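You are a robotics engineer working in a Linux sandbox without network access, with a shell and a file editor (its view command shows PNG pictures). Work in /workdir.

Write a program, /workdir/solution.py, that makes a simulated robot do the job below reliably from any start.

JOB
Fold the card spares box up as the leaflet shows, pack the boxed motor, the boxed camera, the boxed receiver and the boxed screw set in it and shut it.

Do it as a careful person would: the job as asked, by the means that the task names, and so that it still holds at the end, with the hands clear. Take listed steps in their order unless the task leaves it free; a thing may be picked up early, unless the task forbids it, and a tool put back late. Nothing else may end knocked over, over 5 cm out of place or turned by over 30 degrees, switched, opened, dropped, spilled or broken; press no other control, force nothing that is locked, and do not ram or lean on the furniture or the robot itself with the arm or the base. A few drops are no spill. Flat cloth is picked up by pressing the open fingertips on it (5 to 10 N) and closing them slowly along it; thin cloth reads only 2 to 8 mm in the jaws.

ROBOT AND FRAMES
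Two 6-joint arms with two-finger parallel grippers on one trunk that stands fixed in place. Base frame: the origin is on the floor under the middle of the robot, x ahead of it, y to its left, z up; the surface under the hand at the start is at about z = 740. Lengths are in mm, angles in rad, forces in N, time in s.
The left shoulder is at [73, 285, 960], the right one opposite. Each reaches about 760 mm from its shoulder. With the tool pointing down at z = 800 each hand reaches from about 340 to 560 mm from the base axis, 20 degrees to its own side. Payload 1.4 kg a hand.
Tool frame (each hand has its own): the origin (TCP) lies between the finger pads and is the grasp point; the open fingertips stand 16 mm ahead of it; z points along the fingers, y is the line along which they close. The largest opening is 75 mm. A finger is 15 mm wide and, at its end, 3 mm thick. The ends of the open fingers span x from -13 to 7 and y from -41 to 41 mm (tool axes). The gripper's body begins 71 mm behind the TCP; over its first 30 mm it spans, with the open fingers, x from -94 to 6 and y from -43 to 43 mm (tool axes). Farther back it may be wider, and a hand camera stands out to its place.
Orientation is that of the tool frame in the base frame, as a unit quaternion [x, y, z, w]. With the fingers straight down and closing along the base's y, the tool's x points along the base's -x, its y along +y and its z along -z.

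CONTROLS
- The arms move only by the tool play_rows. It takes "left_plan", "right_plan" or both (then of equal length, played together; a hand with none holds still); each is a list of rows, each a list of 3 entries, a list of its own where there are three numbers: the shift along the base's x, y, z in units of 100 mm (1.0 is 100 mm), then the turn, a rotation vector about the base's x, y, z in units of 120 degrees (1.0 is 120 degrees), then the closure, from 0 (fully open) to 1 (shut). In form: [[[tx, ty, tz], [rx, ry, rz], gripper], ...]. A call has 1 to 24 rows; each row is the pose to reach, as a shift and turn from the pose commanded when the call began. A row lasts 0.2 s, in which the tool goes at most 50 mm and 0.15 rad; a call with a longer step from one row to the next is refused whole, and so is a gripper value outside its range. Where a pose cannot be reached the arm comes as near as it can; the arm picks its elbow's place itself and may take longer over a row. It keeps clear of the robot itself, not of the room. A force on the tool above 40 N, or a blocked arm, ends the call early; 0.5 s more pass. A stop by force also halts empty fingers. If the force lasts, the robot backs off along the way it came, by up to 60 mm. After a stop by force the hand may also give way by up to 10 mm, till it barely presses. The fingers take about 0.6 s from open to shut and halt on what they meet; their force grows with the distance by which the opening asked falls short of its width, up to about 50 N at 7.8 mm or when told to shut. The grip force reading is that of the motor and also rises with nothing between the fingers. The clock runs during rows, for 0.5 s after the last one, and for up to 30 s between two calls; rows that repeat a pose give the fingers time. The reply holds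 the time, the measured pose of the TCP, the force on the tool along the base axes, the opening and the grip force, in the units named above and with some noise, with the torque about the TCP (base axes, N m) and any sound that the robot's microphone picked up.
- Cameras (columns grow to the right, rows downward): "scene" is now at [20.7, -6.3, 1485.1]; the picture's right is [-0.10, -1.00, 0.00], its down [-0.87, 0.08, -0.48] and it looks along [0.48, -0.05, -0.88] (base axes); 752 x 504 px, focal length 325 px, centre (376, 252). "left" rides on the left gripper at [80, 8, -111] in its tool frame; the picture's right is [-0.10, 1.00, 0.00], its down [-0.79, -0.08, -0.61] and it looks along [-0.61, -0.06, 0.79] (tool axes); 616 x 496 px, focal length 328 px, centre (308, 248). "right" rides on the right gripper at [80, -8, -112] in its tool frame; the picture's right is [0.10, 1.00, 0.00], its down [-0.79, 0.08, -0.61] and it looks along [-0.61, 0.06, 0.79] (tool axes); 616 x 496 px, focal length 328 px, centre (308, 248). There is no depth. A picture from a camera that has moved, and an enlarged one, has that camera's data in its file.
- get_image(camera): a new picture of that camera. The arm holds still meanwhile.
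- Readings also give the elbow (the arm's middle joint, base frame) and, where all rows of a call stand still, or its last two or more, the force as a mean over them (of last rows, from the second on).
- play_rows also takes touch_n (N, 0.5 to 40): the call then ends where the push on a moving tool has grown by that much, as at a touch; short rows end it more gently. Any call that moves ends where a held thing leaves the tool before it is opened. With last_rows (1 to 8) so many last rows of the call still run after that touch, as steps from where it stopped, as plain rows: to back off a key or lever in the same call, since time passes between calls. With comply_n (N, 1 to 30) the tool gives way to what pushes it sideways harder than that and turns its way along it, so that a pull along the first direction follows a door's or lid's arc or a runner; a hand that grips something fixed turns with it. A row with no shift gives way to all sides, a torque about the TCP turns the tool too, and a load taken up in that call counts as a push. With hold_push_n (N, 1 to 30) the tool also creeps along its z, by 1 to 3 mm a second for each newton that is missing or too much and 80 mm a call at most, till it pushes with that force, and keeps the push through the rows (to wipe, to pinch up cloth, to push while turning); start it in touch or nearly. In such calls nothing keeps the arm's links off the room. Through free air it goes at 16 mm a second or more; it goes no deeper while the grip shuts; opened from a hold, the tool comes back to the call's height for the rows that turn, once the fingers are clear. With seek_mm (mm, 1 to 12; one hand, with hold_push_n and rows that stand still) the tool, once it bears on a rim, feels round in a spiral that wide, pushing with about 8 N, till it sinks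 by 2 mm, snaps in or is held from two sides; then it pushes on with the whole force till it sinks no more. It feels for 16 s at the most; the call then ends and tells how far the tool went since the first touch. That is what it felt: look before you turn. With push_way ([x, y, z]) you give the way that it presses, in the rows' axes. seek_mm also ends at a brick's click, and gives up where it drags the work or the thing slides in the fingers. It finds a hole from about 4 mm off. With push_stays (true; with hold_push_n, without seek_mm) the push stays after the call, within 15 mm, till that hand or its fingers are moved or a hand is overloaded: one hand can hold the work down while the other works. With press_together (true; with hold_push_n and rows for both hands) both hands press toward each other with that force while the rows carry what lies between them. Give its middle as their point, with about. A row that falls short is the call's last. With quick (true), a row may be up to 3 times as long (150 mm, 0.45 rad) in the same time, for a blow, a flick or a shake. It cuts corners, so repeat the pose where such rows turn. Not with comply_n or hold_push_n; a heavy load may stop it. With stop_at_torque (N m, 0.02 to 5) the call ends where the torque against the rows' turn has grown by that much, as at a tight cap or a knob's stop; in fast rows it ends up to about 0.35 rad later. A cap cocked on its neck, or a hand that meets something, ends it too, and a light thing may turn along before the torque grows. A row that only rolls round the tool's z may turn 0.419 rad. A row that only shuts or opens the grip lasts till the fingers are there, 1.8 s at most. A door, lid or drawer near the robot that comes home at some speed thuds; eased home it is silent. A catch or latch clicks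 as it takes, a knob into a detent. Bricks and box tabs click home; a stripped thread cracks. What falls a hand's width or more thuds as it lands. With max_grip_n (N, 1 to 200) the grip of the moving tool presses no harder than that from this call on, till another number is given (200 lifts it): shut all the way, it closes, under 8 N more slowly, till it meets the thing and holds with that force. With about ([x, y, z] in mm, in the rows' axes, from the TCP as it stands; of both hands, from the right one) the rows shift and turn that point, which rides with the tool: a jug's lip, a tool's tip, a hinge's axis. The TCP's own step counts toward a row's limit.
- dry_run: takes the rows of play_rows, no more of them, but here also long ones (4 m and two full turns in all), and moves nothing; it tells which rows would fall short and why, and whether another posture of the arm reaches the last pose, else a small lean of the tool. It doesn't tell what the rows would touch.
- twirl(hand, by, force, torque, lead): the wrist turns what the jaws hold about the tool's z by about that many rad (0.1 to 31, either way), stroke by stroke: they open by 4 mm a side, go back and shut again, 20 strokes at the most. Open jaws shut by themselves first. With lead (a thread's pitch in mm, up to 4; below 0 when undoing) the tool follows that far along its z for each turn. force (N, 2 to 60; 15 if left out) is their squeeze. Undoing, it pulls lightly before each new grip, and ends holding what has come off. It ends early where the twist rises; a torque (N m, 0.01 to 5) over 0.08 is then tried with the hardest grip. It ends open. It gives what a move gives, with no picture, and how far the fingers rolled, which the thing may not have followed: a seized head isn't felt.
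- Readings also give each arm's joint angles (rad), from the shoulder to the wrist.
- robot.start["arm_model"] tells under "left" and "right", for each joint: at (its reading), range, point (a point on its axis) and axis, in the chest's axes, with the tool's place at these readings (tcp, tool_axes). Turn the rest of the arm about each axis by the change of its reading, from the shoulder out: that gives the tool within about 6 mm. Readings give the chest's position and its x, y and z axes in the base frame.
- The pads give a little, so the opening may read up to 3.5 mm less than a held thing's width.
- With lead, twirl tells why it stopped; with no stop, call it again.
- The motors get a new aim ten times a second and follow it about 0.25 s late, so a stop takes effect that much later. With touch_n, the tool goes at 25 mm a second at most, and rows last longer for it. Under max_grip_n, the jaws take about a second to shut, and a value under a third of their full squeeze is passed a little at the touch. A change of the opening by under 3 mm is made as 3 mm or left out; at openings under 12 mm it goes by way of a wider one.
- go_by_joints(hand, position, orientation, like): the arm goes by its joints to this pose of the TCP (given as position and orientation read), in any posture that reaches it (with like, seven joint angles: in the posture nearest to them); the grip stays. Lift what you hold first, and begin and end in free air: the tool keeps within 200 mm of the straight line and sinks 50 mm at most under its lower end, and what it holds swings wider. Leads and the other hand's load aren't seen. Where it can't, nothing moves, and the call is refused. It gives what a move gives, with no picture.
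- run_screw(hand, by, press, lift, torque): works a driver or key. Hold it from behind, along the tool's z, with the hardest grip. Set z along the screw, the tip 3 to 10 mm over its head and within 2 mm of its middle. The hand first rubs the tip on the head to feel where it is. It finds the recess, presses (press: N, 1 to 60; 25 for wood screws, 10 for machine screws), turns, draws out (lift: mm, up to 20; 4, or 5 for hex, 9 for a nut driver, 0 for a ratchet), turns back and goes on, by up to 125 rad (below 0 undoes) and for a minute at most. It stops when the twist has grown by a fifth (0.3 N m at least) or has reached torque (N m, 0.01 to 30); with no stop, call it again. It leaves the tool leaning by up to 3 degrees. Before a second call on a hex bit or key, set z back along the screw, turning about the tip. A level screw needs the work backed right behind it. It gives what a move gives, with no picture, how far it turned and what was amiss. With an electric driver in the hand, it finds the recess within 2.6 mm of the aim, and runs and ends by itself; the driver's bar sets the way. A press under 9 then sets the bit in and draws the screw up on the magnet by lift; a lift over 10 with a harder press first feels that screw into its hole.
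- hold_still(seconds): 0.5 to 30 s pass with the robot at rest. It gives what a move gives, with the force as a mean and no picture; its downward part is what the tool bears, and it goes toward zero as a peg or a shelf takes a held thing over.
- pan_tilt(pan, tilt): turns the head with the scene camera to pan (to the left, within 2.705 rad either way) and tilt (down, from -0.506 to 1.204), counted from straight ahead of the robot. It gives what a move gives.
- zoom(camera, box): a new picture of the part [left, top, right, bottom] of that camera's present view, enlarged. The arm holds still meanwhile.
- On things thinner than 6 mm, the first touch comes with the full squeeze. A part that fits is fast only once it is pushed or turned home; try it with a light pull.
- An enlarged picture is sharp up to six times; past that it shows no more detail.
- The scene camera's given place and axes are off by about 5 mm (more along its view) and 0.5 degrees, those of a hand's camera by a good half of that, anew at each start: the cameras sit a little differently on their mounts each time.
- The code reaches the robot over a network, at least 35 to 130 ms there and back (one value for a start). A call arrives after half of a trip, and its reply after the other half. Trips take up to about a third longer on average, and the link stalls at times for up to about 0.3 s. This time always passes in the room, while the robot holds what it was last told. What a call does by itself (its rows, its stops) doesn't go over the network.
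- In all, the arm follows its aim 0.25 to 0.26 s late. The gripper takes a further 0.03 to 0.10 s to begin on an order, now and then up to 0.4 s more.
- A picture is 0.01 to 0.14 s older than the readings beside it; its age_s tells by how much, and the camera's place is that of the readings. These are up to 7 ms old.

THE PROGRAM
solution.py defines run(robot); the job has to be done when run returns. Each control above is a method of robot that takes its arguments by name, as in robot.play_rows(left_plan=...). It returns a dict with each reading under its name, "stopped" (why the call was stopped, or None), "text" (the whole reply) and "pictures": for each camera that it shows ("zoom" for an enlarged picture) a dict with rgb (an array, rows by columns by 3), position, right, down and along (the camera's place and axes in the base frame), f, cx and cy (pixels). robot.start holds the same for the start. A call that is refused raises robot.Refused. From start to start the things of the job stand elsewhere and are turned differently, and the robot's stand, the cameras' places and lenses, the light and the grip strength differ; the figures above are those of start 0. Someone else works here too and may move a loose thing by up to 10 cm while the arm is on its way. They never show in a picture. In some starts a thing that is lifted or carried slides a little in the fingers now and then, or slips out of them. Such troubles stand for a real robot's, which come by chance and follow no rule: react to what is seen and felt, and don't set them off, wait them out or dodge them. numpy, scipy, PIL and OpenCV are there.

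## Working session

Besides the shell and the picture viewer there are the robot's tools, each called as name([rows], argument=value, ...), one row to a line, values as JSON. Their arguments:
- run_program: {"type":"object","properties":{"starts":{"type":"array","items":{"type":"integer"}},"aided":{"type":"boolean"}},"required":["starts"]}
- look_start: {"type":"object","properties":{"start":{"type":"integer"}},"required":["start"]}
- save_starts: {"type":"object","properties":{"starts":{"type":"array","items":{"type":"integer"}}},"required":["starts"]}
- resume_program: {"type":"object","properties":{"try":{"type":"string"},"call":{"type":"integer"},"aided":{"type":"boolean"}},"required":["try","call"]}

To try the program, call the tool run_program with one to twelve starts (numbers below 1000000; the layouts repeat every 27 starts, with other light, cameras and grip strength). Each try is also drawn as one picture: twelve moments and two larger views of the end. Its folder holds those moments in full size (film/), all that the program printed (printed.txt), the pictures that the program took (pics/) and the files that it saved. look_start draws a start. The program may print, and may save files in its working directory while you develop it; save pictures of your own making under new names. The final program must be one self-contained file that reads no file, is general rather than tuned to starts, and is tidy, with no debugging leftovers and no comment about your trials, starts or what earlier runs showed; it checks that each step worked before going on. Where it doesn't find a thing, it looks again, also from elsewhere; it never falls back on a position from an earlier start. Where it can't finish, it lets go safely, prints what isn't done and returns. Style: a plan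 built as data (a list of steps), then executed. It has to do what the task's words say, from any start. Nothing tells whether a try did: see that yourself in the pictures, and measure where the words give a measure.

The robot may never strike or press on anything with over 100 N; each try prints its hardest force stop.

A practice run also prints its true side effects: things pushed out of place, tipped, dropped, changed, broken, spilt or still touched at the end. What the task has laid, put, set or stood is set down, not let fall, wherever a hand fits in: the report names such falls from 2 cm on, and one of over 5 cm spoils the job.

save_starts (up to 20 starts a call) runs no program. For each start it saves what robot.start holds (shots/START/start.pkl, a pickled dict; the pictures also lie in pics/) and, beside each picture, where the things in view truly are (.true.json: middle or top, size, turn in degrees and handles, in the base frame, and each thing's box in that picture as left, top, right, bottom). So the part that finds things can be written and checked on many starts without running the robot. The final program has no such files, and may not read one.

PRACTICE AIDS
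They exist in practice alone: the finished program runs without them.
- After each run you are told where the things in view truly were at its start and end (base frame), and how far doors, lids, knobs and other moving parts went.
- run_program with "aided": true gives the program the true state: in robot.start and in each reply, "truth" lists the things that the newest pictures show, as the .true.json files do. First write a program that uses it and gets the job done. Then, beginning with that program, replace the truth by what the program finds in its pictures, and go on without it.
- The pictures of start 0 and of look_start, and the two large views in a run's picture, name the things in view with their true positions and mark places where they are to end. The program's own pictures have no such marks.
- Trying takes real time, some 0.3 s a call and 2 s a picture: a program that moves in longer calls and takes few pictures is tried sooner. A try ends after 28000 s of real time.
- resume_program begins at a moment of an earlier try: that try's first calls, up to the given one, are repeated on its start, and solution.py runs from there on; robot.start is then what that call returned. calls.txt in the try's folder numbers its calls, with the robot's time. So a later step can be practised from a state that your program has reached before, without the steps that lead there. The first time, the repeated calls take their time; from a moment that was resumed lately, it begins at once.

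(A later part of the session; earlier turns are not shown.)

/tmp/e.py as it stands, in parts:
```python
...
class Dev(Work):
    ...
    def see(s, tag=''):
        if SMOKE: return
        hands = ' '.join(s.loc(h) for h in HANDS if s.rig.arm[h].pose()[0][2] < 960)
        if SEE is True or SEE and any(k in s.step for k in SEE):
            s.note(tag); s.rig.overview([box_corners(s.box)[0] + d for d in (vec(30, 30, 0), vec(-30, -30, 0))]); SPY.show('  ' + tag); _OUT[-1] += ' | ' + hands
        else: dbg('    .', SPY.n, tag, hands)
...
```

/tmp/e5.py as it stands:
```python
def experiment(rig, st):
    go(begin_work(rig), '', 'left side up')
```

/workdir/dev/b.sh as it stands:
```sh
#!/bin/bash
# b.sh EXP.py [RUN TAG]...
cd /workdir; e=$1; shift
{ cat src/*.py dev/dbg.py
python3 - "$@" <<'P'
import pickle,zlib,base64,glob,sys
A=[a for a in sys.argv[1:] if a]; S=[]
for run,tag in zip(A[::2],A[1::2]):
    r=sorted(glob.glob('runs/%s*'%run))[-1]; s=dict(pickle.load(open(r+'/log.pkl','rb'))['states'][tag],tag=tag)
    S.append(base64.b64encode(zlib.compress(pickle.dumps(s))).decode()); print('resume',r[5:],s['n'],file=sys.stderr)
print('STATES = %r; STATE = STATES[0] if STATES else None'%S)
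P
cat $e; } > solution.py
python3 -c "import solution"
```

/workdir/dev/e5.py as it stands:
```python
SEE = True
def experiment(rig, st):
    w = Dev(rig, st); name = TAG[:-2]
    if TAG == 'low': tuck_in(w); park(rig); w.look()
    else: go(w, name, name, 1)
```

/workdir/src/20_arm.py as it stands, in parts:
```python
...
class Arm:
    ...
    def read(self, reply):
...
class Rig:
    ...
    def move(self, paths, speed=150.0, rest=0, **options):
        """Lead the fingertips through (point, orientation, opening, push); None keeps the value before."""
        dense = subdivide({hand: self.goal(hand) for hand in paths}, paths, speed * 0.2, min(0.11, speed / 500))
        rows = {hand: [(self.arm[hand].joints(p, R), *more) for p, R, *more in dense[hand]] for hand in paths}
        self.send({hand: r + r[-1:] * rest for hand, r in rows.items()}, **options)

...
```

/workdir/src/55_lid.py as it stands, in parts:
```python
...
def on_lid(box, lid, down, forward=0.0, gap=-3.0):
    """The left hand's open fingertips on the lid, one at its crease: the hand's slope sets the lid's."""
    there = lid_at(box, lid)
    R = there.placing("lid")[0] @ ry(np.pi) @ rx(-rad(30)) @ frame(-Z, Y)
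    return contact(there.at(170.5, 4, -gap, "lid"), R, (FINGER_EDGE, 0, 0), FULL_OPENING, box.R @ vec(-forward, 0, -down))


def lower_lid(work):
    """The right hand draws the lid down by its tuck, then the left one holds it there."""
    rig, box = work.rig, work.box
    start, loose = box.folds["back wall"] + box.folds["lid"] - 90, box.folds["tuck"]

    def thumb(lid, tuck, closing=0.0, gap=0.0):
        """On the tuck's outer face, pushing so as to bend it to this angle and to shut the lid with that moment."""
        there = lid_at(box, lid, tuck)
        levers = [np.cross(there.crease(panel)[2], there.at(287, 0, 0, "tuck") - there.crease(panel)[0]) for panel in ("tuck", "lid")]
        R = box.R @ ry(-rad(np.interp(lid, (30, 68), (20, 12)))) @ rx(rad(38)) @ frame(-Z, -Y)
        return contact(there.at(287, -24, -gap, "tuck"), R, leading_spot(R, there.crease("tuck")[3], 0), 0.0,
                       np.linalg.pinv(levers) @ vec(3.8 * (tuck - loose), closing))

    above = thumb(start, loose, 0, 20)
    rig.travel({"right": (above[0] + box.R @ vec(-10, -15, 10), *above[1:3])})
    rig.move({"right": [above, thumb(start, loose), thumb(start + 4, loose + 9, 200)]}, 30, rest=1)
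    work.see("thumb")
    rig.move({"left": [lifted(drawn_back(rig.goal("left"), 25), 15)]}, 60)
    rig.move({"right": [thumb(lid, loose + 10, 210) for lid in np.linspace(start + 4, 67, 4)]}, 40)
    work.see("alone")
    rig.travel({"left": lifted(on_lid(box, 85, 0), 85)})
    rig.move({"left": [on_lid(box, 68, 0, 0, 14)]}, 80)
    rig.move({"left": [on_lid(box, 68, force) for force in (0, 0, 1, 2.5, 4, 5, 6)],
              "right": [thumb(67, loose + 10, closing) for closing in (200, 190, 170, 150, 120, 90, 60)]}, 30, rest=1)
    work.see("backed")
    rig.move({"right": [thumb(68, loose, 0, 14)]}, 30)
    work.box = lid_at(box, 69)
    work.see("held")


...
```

```bash
cd /workdir && for s in 4 9 11 5 34 12; do echo "== $s"; dev/oo 062_start$s "MARK pack the boxed receiver" 150 | grep -v "^M \|LOOK.*err [-0-9,.]* *$"; done
```

```text
== 4
 sight boxed receiver True uv [ 131.6 -167.4] hd 13 size (34, 54, 20) err [-0.2 -1.2] 1 z 754 tilt 0
361 LOOK 340,128,-15 m0.74 err -0,-1,0.1 F=90 top=78 in=101 B=43 lid=6 tk=51 L=90 lfe=90 lbe=93 lw=88 R=90 rfe=90 rbe=93 rw=86
 sight boxed receiver True 1.21 uv [36.7 39.3] hd -0 size (34, 54, 20) err [-0.1 -0.5] -0 z 753 tilt 0
 sight boxed screw set True uv [ 157.1 -254.4] hd 21 size (34, 48, 22) err [ 0. -1.8] 1 z 755 tilt 0
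375 LOOK 339,128,-15 m0.72 err -0,-1,0.2 rbe=90 
 sight boxed screw set True 1.31 uv [ 35.6 -38.3] hd -1 size (34, 48, 22) err [-0.2 0.2] -0 z 754 tilt 0
 sight boxed motor True uv [ 42.7 -190.6] hd -79 size (44, 44, 30) err [ 0.6 -0.4] -1 z 759 tilt 0
 sight boxed motor True 1.29 uv [-17.1 35.1] hd -1 size (44, 44, 30) err [-1.3 0.2] -0 z 758 tilt 0
 sight boxed camera True uv [ 67.6 -277.9] hd 19 size (38, 52, 28) err [ 0. -1.1] -0 z 758 tilt 0
 sight boxed camera True 1.17 uv [ 305.7 -295. ] hd -75 size (28, 52, 38) err [ 242.6 -336.1] 16 z 757 tilt 0
 sight boxed camera True uv [ 305.8 -292.9] hd 99 size (28, 52, 38) err [ 243.3 -334.1] 10 z 757 tilt 0
FAILED pack the boxed camera the right hand did not get hold of the boxed camera
 sight boxed camera True 1.08 uv [ 304.3 -289.8] hd 97 size (28, 52, 38) err [ 242.6 -330.6] 8 z 757 tilt 0
 sight boxed camera True uv [ 304.5 -290.7] hd 103 size (28, 52, 38) err [ 242.6 -331.6] 14 z 757 tilt 0
FAILED pack the boxed camera the right hand did not get hold of the boxed camera
 sight boxed camera True 1.10 uv [ 296.4 -258.8] hd 78 size (28, 38, 52) err [ 243.3 -298.7] -11 z 757 tilt 0
LEFT ['pack the boxed camera']
== 9
 sight boxed receiver True uv [ 23.9 -216.1] hd 4 size (34, 54, 20) err [-1.2 -0.4] -1 z 754 tilt 0
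365 LOOK 345,59,-15 m0.57 err -0,-1,-0.0 F=90 top=79 in=100 B=42 lid=-0 tk=56 L=90 lfe=90 lbe=94 lw=88 R=90 rfe=90 rbe=89 rw=88
 sight boxed receiver True 1.34 uv [35.8 38.5] hd 1 size (34, 54, 20) err [-0.5 -0.7] 1 z 753 tilt 0
 sight boxed screw set True uv [ 38.6 -305.3] hd 13 size (34, 48, 22) err [-1.6 -1.2] -1 z 755 tilt 0
 sight boxed screw set True 1.36 uv [ 34.7 -35.2] hd 1 size (34, 48, 22) err [-0.6 -0.3] 1 z 754 tilt 0
 sight boxed motor True uv [ -67.6 -228.9] hd 95 size (44, 44, 30) err [-1.9 0.3] -1 z 759 tilt 0
 # 384 right hand out of reach, row 3 (row 3: the arm would meet the robot's body; short by 10.0 mm and 0.0 rad)
 # 385 right hand out of reach, row 1 (row 1: the arm would meet the robot's body; short by 7.0 mm and 0.0 rad)
 # 386 right hand out of reach, row 1 (row 1: the arm would meet the robot's body; short by 5.0 mm and 0.0 rad)
 # 389 right hand out of reach, row 1 (row 1: the arm would meet the robot's body; short by 8.0 mm and 0.0 rad)
 # 390 right hand out of reach, row 1 (row 1: the arm would meet the robot's body; short by 8.0 mm and 0.0 rad)
 # 391 right hand out of reach, row 1 (row 1: the arm would meet the robot's body; short by 8.0 mm and 0.0 rad)
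 # 392 right hand out of reach, row 1 (row 1: the arm would meet the robot's body; short by 8.0 mm and 0.0 rad)
 # 393 right hand out of reach, row 1 (row 1: the arm would meet the robot's body; short by 8.0 mm and 0.0 rad)
FAILED pack the boxed motor the right hand did not get hold of the boxed motor
 sight boxed motor True 1.37 uv [ -67.6 -228.9] hd 5 size (44, 44, 30) err [-1.9 0.3] -1 z 759 tilt 0
 sight boxed motor True uv [ -67.6 -228.9] hd 95 size (44, 44, 30) err [-1.9 0.3] -1 z 759 tilt 0
 # 403 right hand out of reach, row 2 (row 2: the arm would meet the robot's body; short by 4.0 mm and 0.0 rad)
 # 404 right hand out of reach, row 1 (row 1: the arm would meet the robot's body; short by 7.0 mm and 0.0 rad)
 # 405 right hand out of reach, row 1 (row 1: the arm would meet the robot's body; short by 7.0 mm and 0.0 rad)
 # 406 right hand out of reach, row 1 (row 1: the arm would meet the robot's body; short by 5.0 mm and 0.0 rad)
 # 409 right hand out of reach, row 1 (row 1: the arm would meet the robot's body; short by 8.0 mm and 0.0 rad)
 # 410 right hand out of reach, row 1 (row 1: the arm would meet the robot's body; short by 8.0 mm and 0.0 rad)
 # 411 right hand out of reach, row 1 (row 1: the arm would meet the robot's body; short by 8.0 mm and 0.0 rad)
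 # 412 right hand out of reach, row 1 (row 1: the arm would meet the robot's body; short by 8.0 mm and 0.0 rad)
 # 413 right hand out of reach, row 1 (row 1: the arm would meet the robot's body; short by 8.0 mm and 0.0 rad)
FAILED pack the boxed motor the right hand did not get hold of the boxed motor
 sight boxed motor True 1.37 uv [ -67.6 -228.9] hd 95 size (44, 44, 30) err [-1.9 0.3] -1 z 759 tilt 0
 sight boxed motor True uv [ -67.6 -228.9] hd 5 size (44, 44, 30) err [-1.9 0.3] -1 z 759 tilt 0
 # 423 right hand out of reach, row 2 (row 2: the arm would meet the robot's body; short by 4.0 mm and 0.0 rad)
 # 424 right hand out of reach, row 1 (row 1: the arm would meet the robot's body; short by 7.0 mm and 0.0 rad)
 # 425 right hand out of reach, row 1 (row 1: the arm would meet the robot's body; short by 8.0 mm and 0.0 rad)
 # 426 right hand out of reach, row 1 (row 1: the arm would meet the robot's body; short by 4.0 mm and 0.0 rad)
 # 429 right hand out of reach, row 1 (row 1: the arm would meet the robot's body; short by 8.0 mm and 0.0 rad)
 # 430 right hand out of reach, row 1 (row 1: the arm would meet the robot's body; short by 8.0 mm and 0.0 rad)
 # 431 right hand out of reach, row 1 (row 1: the arm would meet the robot's body; short by 8.0 mm and 0.0 rad)
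 # 432 right hand out of reach, row 1 (row 1: the arm would meet the robot's body; short by 8.0 mm and 0.0 rad)
 # 433 right hand out of reach, row 1 (row 1: the arm would meet the robot's body; short by 8.0 mm and 0.0 rad)
FAILED pack the boxed motor the right hand did not get hold of the boxed motor
 sight boxed motor True 1.37 uv [ -67.6 -228.9] hd 5 size (44, 44, 30) err [-1.9 0.3] -1 z 759 tilt 0
LEFT ['pack the boxed motor']
== 11
 sight boxed receiver True uv [ 48. -193.1] hd 13 size (34, 54, 20) err [-0.4 -1.2] 0 z 754 tilt 0
388 LOOK 341,27,-15 m0.76 err 0,-1,-0.0 F=90 top=79 in=100 B=42 lid=1 tk=55 L=89 lfe=90 lbe=92 lw=88 R=90 rfe=90 rbe=90 rw=88
 sight boxed receiver True 1.36 uv [35.1 38.5] hd 0 size (34, 54, 20) err [-0.2 -0.2] 1 z 753 tilt 0
 sight boxed screw set True uv [ 74.5 -279.3] hd 20 size (34, 48, 22) err [-0.1 -1.4] -1 z 755 tilt 0
 sight boxed screw set True 1.36 uv [ 36.1 -36.8] hd -1 size (34, 48, 22) err [-0.3 -0.8] 0 z 754 tilt 0
 sight boxed motor True uv [ -40.9 -218. ] hd 13 size (44, 44, 30) err [-0.7 -1.3] 0 z 759 tilt 0
 sight boxed motor True 1.25 uv [-21.4 39.5] hd 87 size (44, 44, 30) err [-0.1 -0.5] -2 z 758 tilt 0
 sight boxed camera True uv [ -15.4 -304.9] hd 19 size (38, 52, 28) err [-1.5 -1.9] -1 z 758 tilt 0
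 sight boxed camera True 1.13 uv [ 229.9 -331.7] hd -72 size (28, 52, 38) err [ 163. -355.6] 17 z 757 tilt 0
 sight boxed camera True uv [ 229.7 -331.1] hd -71 size (28, 52, 38) err [ 163. -355.] 18 z 757 tilt 0
FAILED pack the boxed camera the right hand did not get hold of the boxed camera
 sight boxed camera True 1.21 uv [ 232.2 -340. ] hd -58 size (38, 52, 28) err [ 163. -364.2] 31 z 757 tilt 0
 sight boxed camera True uv [ 232.1 -339.9] hd -58 size (38, 52, 28) err [ 163. -364.2] 31 z 757 tilt 0
FAILED pack the boxed camera the right hand did not get hold of the boxed camera
 sight boxed camera True 1.27 uv [ 228.8 -335.6] hd -74 size (38, 52, 28) err [ 160.9 -359.1] 15 z 757 tilt 0
LEFT ['pack the boxed camera']
== 5
 sight boxed receiver True uv [ 83.9 -184.1] hd 13 size (34, 54, 20) err [ 1. -0.9] -0 z 754 tilt 0
361 LOOK 339,153,-15 m0.71 err -0,-1,0.4 F=89 top=81 in=98 B=44 lid=4 tk=58 L=90 lfe=90 lbe=93 lw=88 R=90 rfe=90 rbe=92 rw=86
 sight boxed receiver True 1.29 uv [34.5 40.9] hd -1 size (34, 54, 20) err [ 0. -0.] -1 z 753 tilt 0
 sight boxed screw set True uv [ 111.4 -270.6] hd 22 size (34, 48, 22) err [ 1.6 -1.6] 1 z 755 tilt 0
 sight boxed screw set True 1.37 uv [ 33.9 -36.4] hd -0 size (34, 48, 22) err [ 0.5 -0.5] -0 z 754 tilt 0
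 sight boxed motor True uv [ -4.8 -209.7] hd -74 size (44, 44, 30) err [ 0.3 -1.7] 2 z 759 tilt 0
 sight boxed motor True 1.42 uv [-19.7 39. ] hd 89 size (44, 44, 30) err [0.1 0.1] -0 z 758 tilt 0
 sight boxed camera True uv [ 23.3 -296.9] hd 19 size (38, 52, 28) err [ 1.2 -2.9] -2 z 758 tilt 0
FAILED pack the boxed camera the right hand did not get hold of the boxed camera
 sight boxed camera True 1.40 uv [ 65.5 -259.1] hd 25 size (38, 52, 28) err [ 1.4 -1.4] 1 z 758 tilt 0
 sight boxed camera True uv [ 65.5 -259.1] hd 25 size (38, 52, 28) err [ 1.4 -1.4] 1 z 758 tilt 0
 sight boxed camera True 1.12 uv [-22.4 -35.3] hd -0 size (38, 52, 28) err [-0.5 -1.1] 1 z 757 tilt 0
422 HELD 374,169,10 m0.81 err -0,-0,0.3 p-0/0 B=43(35!) lid=11 tk=54 lw=85 
430 HELD 372,168,11 m0.74 err -0,-0,0.4 p1/0 B=90 lid=27 lbe=93(100!) lw=88 
 # 445 the left forearm leant on something, up to 5 N
 # 446 the left forearm leant on something, up to 6 N
452 LOOK 360,157,7 m0.66 err -16,-3,0.2 B=47 lid=26(1!) tk=56(90!) lbe=93(2!) rbe=-4 
463 HELD 353,169,11 m0.52**** err -16,-3,0.7 p0/0 in=101 lid=2 tk=81 lbe=6 rbe=92(-6!) 
471 HELD 352,167,14 m0.60 err -17,-6,0.1 p1/0 B=91 lid=43(26!) tk=53(89!) lw=88(96!) 
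493 LOOK 378,171,14 m0.65 err -17,-5,0.1 B=47(64!) lid=29(1!) tk=56(90!) lbe=93(5!) lw=88(97!) rw=90
500 HELD 356,168,11 m0.57 err -17,-3,1.1 p-1/0 B=47(14!) tk=94 lw=59 rbe=92(-2!) rw=82
509 HELD 353,165,13 m0.61 err -18,-5,0.2 p-0/0 lid=47(24!) tk=53(91!) lw=88(96!) rw=88
 # 524 the left forearm leant on something, up to 4 N
 # 525 the left forearm leant on something, up to 5 N
535 LOOK 417,150,7 m0.87**** err -0,0,0.1 B=64 lid=35(24!) tk=56(91!) lbe=93(6!) lw=88(97!) 
LEFT ['shut the lid']
== 34
 sight boxed receiver True uv [ 166.6 -162.4] hd 15 size (34, 54, 20) err [-0. -1.1] -0 z 754 tilt 0
347 LOOK 340,122,-15 m0.79 err -1,-2,0.1 F=90 top=79 in=100 B=43 lid=2 tk=54 L=90 lfe=90 lbe=94 lw=87 R=90 rfe=90 rbe=91 rw=86
 sight boxed receiver True 1.35 uv [35. 38.1] hd -1 size (34, 54, 20) err [-1.2 -1.2] -0 z 753 tilt 0
 sight boxed screw set True uv [ 197.3 -247.9] hd 23 size (34, 48, 22) err [ 0.7 -1.8] 1 z 755 tilt 0
 sight boxed screw set True 1.37 uv [ 34. -37.3] hd 1 size (34, 48, 22) err [-0.8 -0.2] 1 z 754 tilt 0
 sight boxed motor True uv [ 79.9 -190.5] hd -73 size (44, 44, 30) err [ 0.6 -1.2] 1 z 759 tilt 0
 sight boxed motor True 1.33 uv [-21.3 35.8] hd 90 size (44, 44, 30) err [-0.5 -0.2] 1 z 758 tilt 0
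 sight boxed camera True uv [ 108.5 -276.7] hd 23 size (38, 52, 28) err [-1.1 -2. ] -0 z 758 tilt 0
 sight boxed camera True 1.08 uv [-20.7 -38.2] hd -0 size (38, 52, 28) err [-1.4 -0.2] -0 z 757 tilt 0
397 HELD 372,139,6 m0.90 err -1,-0,0.2 p-0/0 
406 HELD 369,139,8 m0.79 err -0,-1,0.1 p1/0 B=90 lid=26 
 # 421 the left forearm leant on something, up to 4 N
 # 422 the left forearm leant on something, up to 5 N
428 LOOK 374,124,2 m0.76 err -1,-2,0.3 B=31 lid=25(49!) tk=57(90!) 
435 HELD 371,140,6 m0.83 err -0,-0,0.3 p-0/0 in=103 B=46(35!) lid=38 tk=50 
444 HELD 370,140,6 m0.64 err 0,-1,-0.3 p1/0 B=64 lid=40(65!) tk=54(45!) lw=88(77!) rbe=-4 
 # 459 the left forearm leant on something, up to 4 N
 # 460 the left forearm leant on something, up to 5 N
 # 461 the left forearm leant on something, up to 5 N
466 LOOK 357,130,4 m0.57 err -17,-3,-0.1 B=89 lid=26(88!) tk=57(89!) lbe=86(94!) lw=88(79!) 
474 LOOK 358,130,4 m0.58 err -16,-3,0.0 lid=26(88!) tk=57(88!) lbe=86(94!) lw=88(79!) 
LEFT []
== 12
 sight boxed receiver True uv [ 61.5 -202.3] hd 24 size (34, 54, 20) err [ 0.7 -1.9] 0 z 754 tilt 0
348 LOOK 343,114,-15 m0.77 err -0,-2,0.0 F=90 top=78 in=101 B=42 lid=2 tk=52 L=90 lfe=90 lbe=94 lw=88 R=90 rfe=90 rbe=88 rw=86
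 sight boxed receiver True 1.36 uv [34.7 39.6] hd 1 size (34, 54, 20) err [ 0.3 -0.2] 1 z 753 tilt 0
 sight boxed screw set True uv [ 103.8 -282.3] hd 31 size (34, 48, 22) err [-0.2 -2.1] -1 z 755 tilt 0
 sight boxed screw set True 1.40 uv [ 33.1 -37.7] hd 1 size (34, 48, 22) err [-0.2 -0.5] 1 z 754 tilt 0
 sight boxed motor True uv [ -21.4 -244.4] hd -67 size (44, 44, 30) err [-0.3 -2.1] -1 z 759 tilt 0
 sight boxed motor True 1.31 uv [-21.8 39.8] hd -1 size (44, 44, 30) err [-1.2 -0.5] -1 z 758 tilt 0
 sight boxed camera True uv [ 21.6 -323.6] hd 30 size (38, 52, 28) err [ 0.7 -1.8] -2 z 758 tilt 0
 sight boxed camera True 1.23 uv [-21. -36.3] hd 1 size (38, 52, 28) err [-0.1 -0.2] 1 z 757 tilt 0
398 HELD 372,129,4 m0.91 err -0,0,-0.3 p0/0 
406 HELD 367,129,5 m0.76 err -2,-1,0.1 p-2/0 B=89 lid=28 tk=56 
428 LOOK 355,125,7 m0.59 err -15,-3,-0.3 B=78 lid=55(-2!) tk=35(91!) lbe=89(95!) lw=88(82!) rbe=81 
435 HELD 365,130,5 m0.75 err -0,-0,0.1 p-0/0 B=51 lid=54 tk=33 lbe=76 rbe=88(81!) 
443 HELD 362,131,7 m0.76 err 0,-1,0.0 p-1/0 B=63 lid=62 tk=35(29!) rbe=-2 
467 LOOK 395,65,-28 m0.69** err -1,-1,0.2 B=28 lid=43 tk=90 lbe=94 lw=83 rbe=84 
474 HELD 377,128,4 m0.84 err 0,0,-0.0 p0/0 B=27(39!) lid=39 tk=46 lw=87 rbe=88 
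482 HELD 370,129,6 m0.72 err 1,-1,-0.2 p1/0 B=90 lid=64(27!) lbe=100 lw=83(96!) 
506 LOOK 368,85,-13 m0.68** err -0,-2,-0.1 top=89 in=90 B=59 lid=26 tk=45(85!) lbe=94 lw=83(93!) 
LEFT ['shut the lid']
```

```bash
cd /workdir && for s in 3 1 5 34 12; do echo "== $s"; ALL=1 dev/oo 062_start$s "MARK shut the lid 0" 150 | sed '/shut the lid 1/,$d' | grep -v "^M "; done
```

```text
== 3
397 HELD 371,147,7 m0.69 err -0,-0,-0.2 p-0/0 F=90 top=77 in=103 B=42 lid=1 tk=54 L=90 lfe=90 lbe=93 lw=87 R=89 rfe=90 rbe=91 rw=86
 . 403 120 L [ 24 52 146] l-0,39 o0.0 F[3 2 0] R [-74 -59 38] l1,-56 o8.7 F[-3 -2 6]
406 HELD 369,145,7 m0.75 err -1,-0,-0.7 p1/0 B=92 lid=29 rbe=101 
 . 408 thumb L [ 25 51 145] l1,39 o0.0 F[ 2 1 -1] R [-25 -20 168] l-19,-39 o0.0 F[ 1 -1 3]
 . 410 alone L [ 23 62 190] l2,41 o0.0 F[ 0 0 -2] R [-81 -21 89] l-11,-38 o0.0 F[0 0 3]
 . 414 backed L [32 -3 67] l21,32 o74.8 F[ 1 0 10] R [-71 -22 92] l-14,-38 o0.0 F[-2 -1 -2]
 . 415 held L [32 -3 67] l21,32 o74.8 F[ 0 0 10] R [-89 -21 95] l-11,-38 o0.0 F[ 3 2 -1]
 . 416 before L [32 -3 67] l21,32 o74.5 F[ 1 0 11] R [-104 11 66] l6,-39 o0.0 F[-3 -3 1]
 . 417 sweep L [30 -2 67] l22,32 o74.8 F[ 1 0 10] R [-94 10 65] l6,-39 o0.0 F[-5 -3 -1]
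 . 418 sweep L [30 -3 67] l22,32 o74.8 F[ 5 -1 13] R [-89 9 63] l5,-39 o0.0 F[-1 2 0]
 . 419 sweep L [30 -4 67] l22,32 o74.8 F[ 5 1 13] R [-80 9 56] l-0,-38 o0.0 F[ 1 3 -1]
 . 420 sweep L [29 -4 67] l22,32 o74.8 F[ 3 -2 12] R [-75 9 54] l-5,-38 o0.0 F[ 0 5 -2]
 . 421 sweep L [29 -4 67] l22,32 o74.8 F[ 7 0 14] R [-67 7 55] l-14,-38 o0.0 F[-1 6 -5]
 . 422 in L [26 -2 52] l7,30 o75.1 F[ 4 -1 15] R [-65 3 45] l-20,-39 o0.0 F[0 2 0]
 . 423 off L [29 -1 54] l6,30 o74.8 F[-2 -1 11] R [-89 -13 77] l-19,-39 o0.0 F[ 2 2 -2]
 . 424 home L [27 -2 48] l1,30 o74.8 F[ 0 -1 14] R [-90 -13 77] l-19,-39 o0.0 F[ 1 3 -1]
428 LOOK 369,145,8 m0.84 err -0,0,-1.3 B=87 lid=94 tk=85 lbe=89 
 . 433 pressed L [-81 65 44] l2,29 o6.4 F[-1 1 25] R [-76 -64 47] l0,-29 o6.4 F[ 0 -2 24]
436 LOOK 369,145,8 m0.83 err 0,-0,-1.2 top=90 in=90 tk=83(90!) 
LEFT []
== 1
425 HELD 375,86,-1 m0.89 err -0,-0,0.2 p0/0 F=90 top=78 in=103 B=41 lid=0 tk=55 L=90 lfe=90 lbe=94 lw=89 R=90 rfe=90 rbe=90 rw=86
 . 431 120 L [ 23 50 148] l-0,40 o0.0 F[ 6 2 -1] R [-77 -56 40] l2,-57 o8.7 F[-2 -2 7]
434 HELD 373,85,0 m0.90 err 1,-0,0.2 p3/0 B=90 lid=28 
 . 436 thumb L [ 23 48 144] l2,39 o0.0 F[3 1 0] R [-28 -22 170] l-19,-39 o0.0 F[0 0 3]
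 . 438 alone L [ 24 60 185] l2,40 o0.0 F[ 1 0 -2] R [-83 -21 89] l-12,-38 o0.0 F[-2 0 3]
 . 442 backed L [33 -6 68] l19,32 o75.0 F[1 0 6] R [-89 -24 84] l-9,-37 o0.0 F[-4 -1 -2]
 . 443 held L [33 -6 65] l19,32 o74.8 F[-2 0 6] R [-96 -21 100] l-10,-39 o0.0 F[ 1 0 -1]
 . 444 before L [33 -5 65] l19,32 o74.6 F[0 1 8] R [-104 12 64] l6,-39 o0.0 F[-3 -2 1]
 . 445 sweep L [32 -6 65] l19,32 o74.8 F[0 1 9] R [-100 8 62] l8,-38 o0.0 F[-4 -2 0]
 . 446 sweep L [31 -6 65] l19,32 o74.8 F[ 4 0 10] R [-95 8 62] l6,-38 o0.0 F[-3 3 -1]
 . 447 sweep L [31 -6 65] l19,32 o74.8 F[ 3 0 10] R [-92 8 55] l2,-38 o0.0 F[-1 4 -2]
 . 448 sweep L [31 -6 65] l19,32 o74.8 F[ 5 -1 11] R [-91 7 57] l-2,-37 o0.0 F[-3 4 -4]
 . 449 sweep L [31 -7 65] l19,32 o74.8 F[ 7 0 10] R [-89 6 55] l-8,-37 o0.0 F[-6 4 -3]
 . 451 sweep L [37 -4 64] l18,31 o74.8 F[ 5 -1 6] R [-92 10 72] l5,-39 o0.0 F[-4 -3 0]
 . 452 sweep L [36 -5 64] l18,31 o75.0 F[4 1 8] R [-92 8 70] l5,-39 o0.0 F[-1 2 -2]
 . 453 sweep L [36 -5 64] l18,31 o75.0 F[ 5 -1 9] R [-90 8 64] l1,-38 o0.0 F[-1 3 -2]
 . 454 sweep L [36 -5 63] l18,31 o75.0 F[ 2 1 10] R [-86 8 57] l-3,-38 o0.0 F[-2 5 -4]
 . 455 sweep L [36 -5 64] l18,31 o75.0 F[ 6 1 10] R [-83 6 55] l-10,-38 o0.0 F[-3 5 -6]
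 . 457 sweep L [38 -4 64] l18,31 o74.8 F[ 6 -1 6] R [-91 11 70] l5,-39 o0.0 F[-3 -3 1]
 . 458 sweep L [36 -4 64] l18,31 o75.0 F[3 0 7] R [-90 10 68] l5,-39 o0.0 F[-1 3 -1]
 . 459 sweep L [36 -4 64] l18,31 o75.0 F[ 4 0 10] R [-87 10 61] l1,-38 o0.0 F[-1 4 -1]
 . 460 sweep L [36 -4 64] l18,31 o75.0 F[ 5 1 11] R [-84 10 58] l-3,-38 o0.0 F[-2 4 -3]
 . 461 sweep L [36 -6 64] l18,32 o75.0 F[ 8 -1 11] R [-80 7 55] l-10,-38 o0.0 F[-4 5 -4]
FAILED shut the lid the tuck did not go in behind the front wall
466 LOOK 377,83,4 m0.95 err -0,-0,0.2 B=48 lid=45 tk=38(53!) lbe=89 
== 5
422 HELD 374,169,10 m0.81 err -0,-0,0.3 p-0/0 F=90 top=80 in=100 B=43(35!) lid=11 tk=54 L=90 lfe=90 lbe=93 lw=85 R=90 rfe=90 rbe=93 rw=87
 . 427 120 L [ 25 50 152] l0,40 o0.0 F[5 3 0] R [-74 -59 40] l1,-56 o8.7 F[-2 -1 6]
430 HELD 372,168,11 m0.74 err -0,-0,0.4 p1/0 B=90 lid=27 lbe=93(100!) lw=88 
 . 432 thumb L [ 26 50 150] l2,40 o0.0 F[ 4 1 -1] R [-25 -21 167] l-19,-39 o0.0 F[3 2 2]
 . 434 alone L [ 25 60 190] l2,41 o0.0 F[-1 0 -2] R [-82 -23 88] l-11,-38 o0.0 F[0 0 0]
 . 438 backed L [36 2 52] l20,30 o74.7 F[-2 0 2] R [-65 -23 94] l-15,-38 o0.0 F[-1 1 -2]
 . 439 held L [36 2 52] l20,30 o74.7 F[-1 1 2] R [-87 -20 102] l-11,-38 o0.0 F[2 2 0]
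 . 440 before L [36 2 52] l20,30 o74.7 F[-1 0 2] R [-103 9 66] l6,-39 o0.0 F[-3 -3 0]
 . 441 sweep L [34 2 52] l21,30 o74.7 F[ 0 -1 2] R [-90 8 64] l5,-39 o0.0 F[-3 -2 0]
 . 442 sweep L [21 6 52] l23,29 o74.7 F[0 0 3] R [-65 9 66] l-2,-39 o0.0 F[2 2 0]
 . 443 sweep L [15 7 52] l25,29 o74.7 F[0 1 3] R [-55 8 59] l-7,-39 o0.0 F[4 3 0]
 . 444 sweep L [ 8 9 53] l26,29 o74.7 F[-1 0 2] R [-42 7 67] l-14,-39 o0.0 F[ 3 3 -1]
 # 445 the left forearm leant on something, up to 5 N
 . 445 sweep L [ 5 9 52] l27,29 o74.7 F[2 0 2] R [-30 1 69] l-24,-40 o0.0 F[ 1 3 -2]
 # 446 the left forearm leant on something, up to 6 N
 . 446 in L [-11 17 35] l15,27 o74.7 F[5 0 8] R [-41 0 63] l-27,-40 o0.0 F[ 3 2 -2]
 . 447 off L [-9 20 35] l14,26 o74.4 F[-4 0 5] R [-92 -10 80] l-19,-40 o0.0 F[ 2 3 -1]
 . 448 home L [-10 19 31] l9,26 o74.4 F[ 1 0 11] R [-93 -11 79] l-19,-39 o0.0 F[ 2 5 -2]
452 LOOK 360,157,7 m0.66 err -16,-3,0.2 B=47 lid=26(1!) tk=56(90!) lbe=93(2!) rbe=-4 
== 34
397 HELD 372,139,6 m0.90 err -1,-0,0.2 p-0/0 F=90 top=78 in=102 B=42 lid=0 tk=53 L=90 lfe=90 lbe=94 lw=88 R=89 rfe=90 rbe=90 rw=87
 . 403 120 L [ 26 51 149] l-0,39 o0.0 F[ 5 1 -1] R [-72 -60 40] l-0,-57 o8.6 F[-2 -2 7]
406 HELD 369,139,8 m0.79 err -0,-1,0.1 p1/0 B=90 lid=26 tk=56 
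 . 408 thumb L [ 28 49 148] l3,39 o0.0 F[3 1 0] R [-21 -20 173] l-20,-39 o0.0 F[2 1 2]
 . 410 alone L [ 31 60 190] l2,41 o0.0 F[1 0 0] R [-81 -21 90] l-11,-38 o0.0 F[1 0 2]
 . 414 backed L [40 3 52] l20,30 o74.9 F[ 0 -1 2] R [-66 -21 94] l-15,-39 o0.0 F[ 0 0 -1]
 . 415 held L [40 3 52] l20,29 o74.9 F[0 0 2] R [-87 -19 100] l-11,-38 o0.0 F[ 1 2 -1]
 . 416 before L [40 3 51] l20,29 o74.9 F[0 1 2] R [-102 9 66] l5,-38 o0.0 F[-3 -2 0]
 . 417 sweep L [37 5 49] l20,29 o74.9 F[1 0 1] R [-87 10 67] l5,-39 o0.0 F[-4 -3 1]
 . 418 sweep L [27 7 49] l22,29 o74.9 F[0 1 2] R [-65 12 68] l-2,-39 o0.0 F[2 2 0]
 . 419 sweep L [21 6 49] l23,29 o74.9 F[-1 1 2] R [-54 11 64] l-7,-39 o0.0 F[ 3 3 -1]
 . 420 sweep L [17 7 49] l24,29 o74.9 F[0 0 2] R [-43 9 61] l-13,-39 o0.0 F[ 3 2 -1]
 # 421 the left forearm leant on something, up to 4 N
 . 421 sweep L [ 9 9 49] l26,29 o74.9 F[2 0 2] R [-27 6 70] l-25,-41 o0.0 F[ 2 2 -2]
 # 422 the left forearm leant on something, up to 5 N
 . 422 in L [-4 20 34] l13,25 o74.9 F[3 1 7] R [-40 6 67] l-28,-41 o0.0 F[ 2 3 -1]
 . 423 off L [-1 22 34] l12,25 o74.5 F[-2 0 4] R [-92 -12 79] l-19,-39 o0.0 F[ 1 3 -1]
 . 424 home L [ 0 21 29] l6,25 o74.9 F[1 0 8] R [-93 -13 78] l-19,-39 o0.0 F[ 2 3 -2]
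428 LOOK 374,124,2 m0.76 err -1,-2,0.3 B=31 lid=25(49!) tk=57(90!) 
== 12
398 HELD 372,129,4 m0.91 err -0,0,-0.3 p0/0 F=90 top=78 in=102 B=41 lid=2 tk=54 L=90 lfe=90 lbe=94 lw=88 R=89 rfe=90 rbe=88 rw=87
 . 403 120 L [ 23 50 149] l1,40 o0.0 F[4 2 0] R [-75 -58 39] l2,-57 o8.4 F[-2 -1 8]
406 HELD 367,129,5 m0.76 err -2,-1,0.1 p-2/0 B=89 lid=28 
 . 408 thumb L [ 27 48 151] l2,39 o0.0 F[3 1 0] R [-21 -19 169] l-19,-40 o0.0 F[ 1 -1 4]
 . 410 alone L [ 26 60 193] l2,41 o0.0 F[ 1 -2 0] R [-78 -22 91] l-10,-38 o0.0 F[-1 -2 2]
 . 414 backed L [34 -3 75] l24,34 o74.8 F[ 3 1 13] R [-83 -28 85] l-9,-37 o0.0 F[-5 -1 -3]
 . 415 held L [31 -3 71] l25,33 o74.4 F[-2 0 9] R [-89 -20 102] l-9,-39 o0.0 F[ 2 1 -1]
 . 416 before L [31 -3 70] l25,33 o74.4 F[-1 0 11] R [-100 12 71] l5,-39 o0.0 F[-3 -2 1]
 . 417 sweep L [30 -2 70] l25,33 o74.4 F[ 0 0 12] R [-88 8 68] l5,-39 o0.0 F[-3 -2 0]
 . 418 sweep L [26 -3 71] l26,33 o74.8 F[ 0 1 11] R [-63 12 72] l-2,-40 o0.0 F[1 1 0]
 . 419 sweep L [26 -3 71] l26,33 o74.8 F[ 5 1 13] R [-54 10 66] l-7,-39 o0.0 F[3 2 0]
 . 420 sweep L [26 -4 71] l26,33 o74.8 F[ 3 1 13] R [-42 9 65] l-13,-40 o0.0 F[ 2 2 -1]
 . 421 sweep L [26 -4 70] l26,33 o74.8 F[ 4 1 13] R [-20 6 69] l-26,-41 o0.0 F[ 2 2 -1]
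 . 422 in L [21 -2 57] l10,30 o74.8 F[ 3 -1 18] R [-38 6 69] l-28,-41 o0.0 F[ 2 3 -1]
 . 423 off L [28 0 59] l9,30 o74.4 F[-4 0 14] R [-90 -12 83] l-19,-39 o0.0 F[ 1 3 -3]
 . 424 home L [25 -2 55] l4,31 o74.4 F[ 0 2 19] R [-90 -13 83] l-19,-39 o0.0 F[ 0 4 -1]
428 LOOK 355,125,7 m0.59 err -15,-3,-0.3 B=78 lid=55(-2!) tk=35(91!) lbe=89(95!) lw=88(82!) rbe=81 
```

```bash
cd /workdir; dev/oo 058_start29 "MARK shut the lid 0" 190 | head -24
```

```text
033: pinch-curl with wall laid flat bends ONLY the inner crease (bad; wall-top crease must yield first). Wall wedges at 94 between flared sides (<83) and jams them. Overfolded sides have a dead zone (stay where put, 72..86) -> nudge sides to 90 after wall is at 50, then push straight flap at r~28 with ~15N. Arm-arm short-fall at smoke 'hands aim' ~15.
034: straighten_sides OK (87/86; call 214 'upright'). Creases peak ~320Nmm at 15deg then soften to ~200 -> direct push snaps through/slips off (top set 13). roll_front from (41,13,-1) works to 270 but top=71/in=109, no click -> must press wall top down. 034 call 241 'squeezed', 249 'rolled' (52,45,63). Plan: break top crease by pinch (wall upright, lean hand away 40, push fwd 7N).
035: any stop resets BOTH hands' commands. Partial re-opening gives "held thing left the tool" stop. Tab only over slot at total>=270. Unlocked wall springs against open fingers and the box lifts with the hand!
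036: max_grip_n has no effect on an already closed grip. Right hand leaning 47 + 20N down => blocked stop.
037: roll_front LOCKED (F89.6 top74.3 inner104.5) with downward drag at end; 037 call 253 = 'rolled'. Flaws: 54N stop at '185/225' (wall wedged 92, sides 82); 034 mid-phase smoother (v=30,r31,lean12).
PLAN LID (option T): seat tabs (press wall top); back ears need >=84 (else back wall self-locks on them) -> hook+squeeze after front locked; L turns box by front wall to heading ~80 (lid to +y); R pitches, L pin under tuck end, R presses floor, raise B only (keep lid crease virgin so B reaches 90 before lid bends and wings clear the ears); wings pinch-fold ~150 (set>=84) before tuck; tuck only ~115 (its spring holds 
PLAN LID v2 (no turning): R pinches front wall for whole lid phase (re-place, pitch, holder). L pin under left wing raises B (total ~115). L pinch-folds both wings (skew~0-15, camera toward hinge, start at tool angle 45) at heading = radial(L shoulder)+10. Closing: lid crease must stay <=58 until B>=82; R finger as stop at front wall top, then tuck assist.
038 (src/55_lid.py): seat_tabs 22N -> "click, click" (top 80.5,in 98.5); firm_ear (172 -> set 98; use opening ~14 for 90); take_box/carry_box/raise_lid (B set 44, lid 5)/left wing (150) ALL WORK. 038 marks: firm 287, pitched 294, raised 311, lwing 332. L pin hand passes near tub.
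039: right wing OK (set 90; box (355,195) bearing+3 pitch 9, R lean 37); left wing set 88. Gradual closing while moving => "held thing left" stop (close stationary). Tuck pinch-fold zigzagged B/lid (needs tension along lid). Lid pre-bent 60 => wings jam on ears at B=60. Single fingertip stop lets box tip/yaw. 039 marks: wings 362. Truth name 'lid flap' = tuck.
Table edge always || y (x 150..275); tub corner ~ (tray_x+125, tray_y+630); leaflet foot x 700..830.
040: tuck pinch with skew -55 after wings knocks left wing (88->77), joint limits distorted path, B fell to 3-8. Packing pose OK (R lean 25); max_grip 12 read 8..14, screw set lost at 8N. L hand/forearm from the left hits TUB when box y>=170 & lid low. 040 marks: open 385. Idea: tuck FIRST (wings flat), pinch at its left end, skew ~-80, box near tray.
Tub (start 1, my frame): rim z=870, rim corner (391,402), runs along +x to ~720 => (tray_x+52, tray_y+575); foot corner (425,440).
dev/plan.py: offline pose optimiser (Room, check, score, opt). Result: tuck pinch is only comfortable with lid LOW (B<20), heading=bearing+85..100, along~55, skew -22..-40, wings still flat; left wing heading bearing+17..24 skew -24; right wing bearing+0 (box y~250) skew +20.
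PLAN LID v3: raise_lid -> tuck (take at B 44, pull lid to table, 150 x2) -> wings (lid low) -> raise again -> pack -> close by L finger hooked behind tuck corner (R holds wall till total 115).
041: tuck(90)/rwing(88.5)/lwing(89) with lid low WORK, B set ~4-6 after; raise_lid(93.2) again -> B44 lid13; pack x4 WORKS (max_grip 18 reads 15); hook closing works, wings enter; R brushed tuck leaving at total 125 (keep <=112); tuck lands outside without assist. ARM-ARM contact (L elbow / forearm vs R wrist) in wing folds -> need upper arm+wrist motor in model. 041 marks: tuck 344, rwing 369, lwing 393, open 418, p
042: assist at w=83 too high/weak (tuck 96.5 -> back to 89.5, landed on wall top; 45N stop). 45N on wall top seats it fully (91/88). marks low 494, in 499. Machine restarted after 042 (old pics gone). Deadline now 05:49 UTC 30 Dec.
043: passive shoehorn (R tip inside wall, lean 24) gets tuck(90) in (sticks a while), lid 92, NO click, springs open => no latch; hold must come from tuck spring (set ~55, max ~108) (+friction). Wing rear edges on ears hold B. Don't pre-bend lid crease (B must rise first). Replay of 470 calls takes ~20 min real.
PLAN C: tuck prefold only 108; close: L hook to total 148, R fingertip on tuck face r24, L moves to rear edge (r17) presses 12N, R pushes tuck to 103 + down (position feedback), R presses home, hold 20 s.
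M shut the lid 0
572 LOOK | 376,104,742 -89 0 B=41 F=90 in=104 lbe=92 lfe=90 L=90 rbe=89 rfe=90 R=89 top=77 | R [-75 -56 39] l-1,-56 o8.8 F[-2 -1 4]
578 120 | 374,106,742 -87 1 llw=89 lid=28 lf=56 rlw=88 | L [ 23 51 149] l1,39 o0.0 F[5 2 0] R [-77 -56 39] l1,-56 o8.8 F[-1 -2 6]
582 LOOK | 370,105,741 -86 0 | L [ 30 48 148] l3,39 o0.0 F[4 2 0] R [-76 -91 109] l-2,-56 o23.4 F[-1 1 -3]
M leant
585 thumb | 370,105,741 -85 0 B=91 lid=31 lf=76 | L [ 29 47 148] l3,39 o0.0 F[ 3 1 -1] R [-19 -21 170] l-19,-39 o0.0 F[3 2 2]
588 alone | 370,105,741 -85 0 lid=66 lf=70 | L [ 29 59 190] l4,41 o0.0 F[ 0 0 -2] R [-79 -21 91] l-11,-38 o0.0 F[ 0 -1 2]
593 backed | 370,105,741 -85 0 lid=71 lf=60 | L [31 -1 67] l23,32 o74.5 F[ 1 1 12] R [-72 -23 91] l-13,-38 o0.0 F[-2 0 -1]
595 held | 370,105,741 -85 0 lf=56 | L [31 -1 67] l23,32 o74.5 F[ 0 1 12] R [-86 -19 101] l-11,-38 o0.0 F[3 2 0]
M low
597 before | 370,105,741 -85 0 | L [31 -1 67] l23,32 o74.5 F[ 1 1 11] R [-102 9 63] l6,-38 o0.0 F[-3 -2 1]
599 sweep | 370,105,741 -85 0 | L [31 -1 67] l23,32 o74.5 F[ 2 0 12] R [-94 9 64] l7,-38 o0.0 F[-4 -3 0]
601 sweep | 370,105,741 -85 0 lid=68 lf=81 | L [29 -2 68] l23,32 o74.9 F[ 4 0 14] R [-81 8 61] l3,-38 o0.0 F[-1 2 0]
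603 sweep | 370,105,741 -85 0 lf=93 | L [29 -3 67] l23,32 o74.9 F[ 5 1 13] R [-75 8 57] l-4,-38 o0.0 F[-1 3 -1]
605 sweep | 370,105,741 -85 0 lf=104 | L [30 -3 67] l23,32 o74.9 F[ 8 2 14] R [-65 7 55] l-14,-39 o0.0 F[-4 2 -1]
607 in | 369,104,741 -85 0 lid=83 | L [23 -2 53] l8,30 o74.5 F[ 6 0 16] R [-68 3 49] l-19,-38 o0.0 F[0 4 0]
609 off | 369,104,741 -85 0 B=86 lbe=89 lid=87 lf=90 | L [29 1 54] l7,30 o74.9 F[-4 -1 11] R [-89 -10 83] l-20,-40 o0.0 F[ 2 3 -1]
611 home | 369,104,741 -85 0 lid=92 lf=87 | L [26 0 49] l2,30 o74.9 F[ 0 -2 16] R [-90 -11 83] l-20,-40 o0.0 F[ 1 3 -2]
619 LOOK | 369,104,741 -85 0 |
M press the front wall home 0
625 pressed | 369,104,741 -85 0 in=86 lf=84 top=94 | L [-82 65 43] l2,28 o5.9 F[ 1 0 25] R [-77 -65 46] l1,-28 o5.9 F[-1 -1 24]
632 LOOK | 369,104,741 -85 0 |
LEFT []
M end
```

```bash
cd /workdir && python3 - <<'E'
s=open('src/55_lid.py').read()
s=s.replace('''25), 15)]}, 60)
    rig.move({"right": [thumb(lid''','''25), 15)]}, 60)
    work.see("left off")
    rig.move({"right": [thumb(lid''')
s=s.replace('''on_lid(box, 68, 0, 0, 14)]}, 80)
''','''on_lid(box, 68, 0, 0, 14)]}, 80)
    work.see("hover")
''')
open('src/55_lid.py','w').write(s)
E
export OMP_NUM_THREADS=1 OPENBLAS_NUM_THREADS=1; LAY="5" dev/go dev/e5.py 062_start5 'shut the lid 0' 062_start12 'shut the lid 0' 062_start1 'shut the lid 0' 062_start34 'shut the lid 0'
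```

```text
plate right aim shut_lid 5:6 (1) cam
hands aim shut_lid 5:4 (1) finger/finger
smoke done 451 calls 369 rows
resume 062_start5 415
resume 062_start12 391
resume 062_start12 391
resume 062_start34 390
```

```bash
cd /workdir && sed -i "s|r=sorted(glob.glob('runs/%s\*'%run))\[-1\]|r=(glob.glob('runs/'+run) or sorted(glob.glob('runs/%s*'%run)))[-1]|" dev/b.sh && sed -i "s|^run=sorted(\(.*\)$|run=(glob.glob('/workdir/runs/'+sys.argv[1]) or [None])[0] or sorted(\1|" dev/m.py && export OMP_NUM_THREADS=1 OPENBLAS_NUM_THREADS=1; LAY="5" dev/go dev/e5.py 062_start5 'shut the lid 0' 062_start12 'shut the lid 0' 062_start1 'shut the lid 0' 062_start34 'shut the lid 0'
```

```text
plate right aim shut_lid 5:6 (1) cam
hands aim shut_lid 5:4 (1) finger/finger
smoke done 451 calls 369 rows
resume 062_start5 415
resume 062_start12 391
resume 062_start1 418
resume 062_start34 390
```

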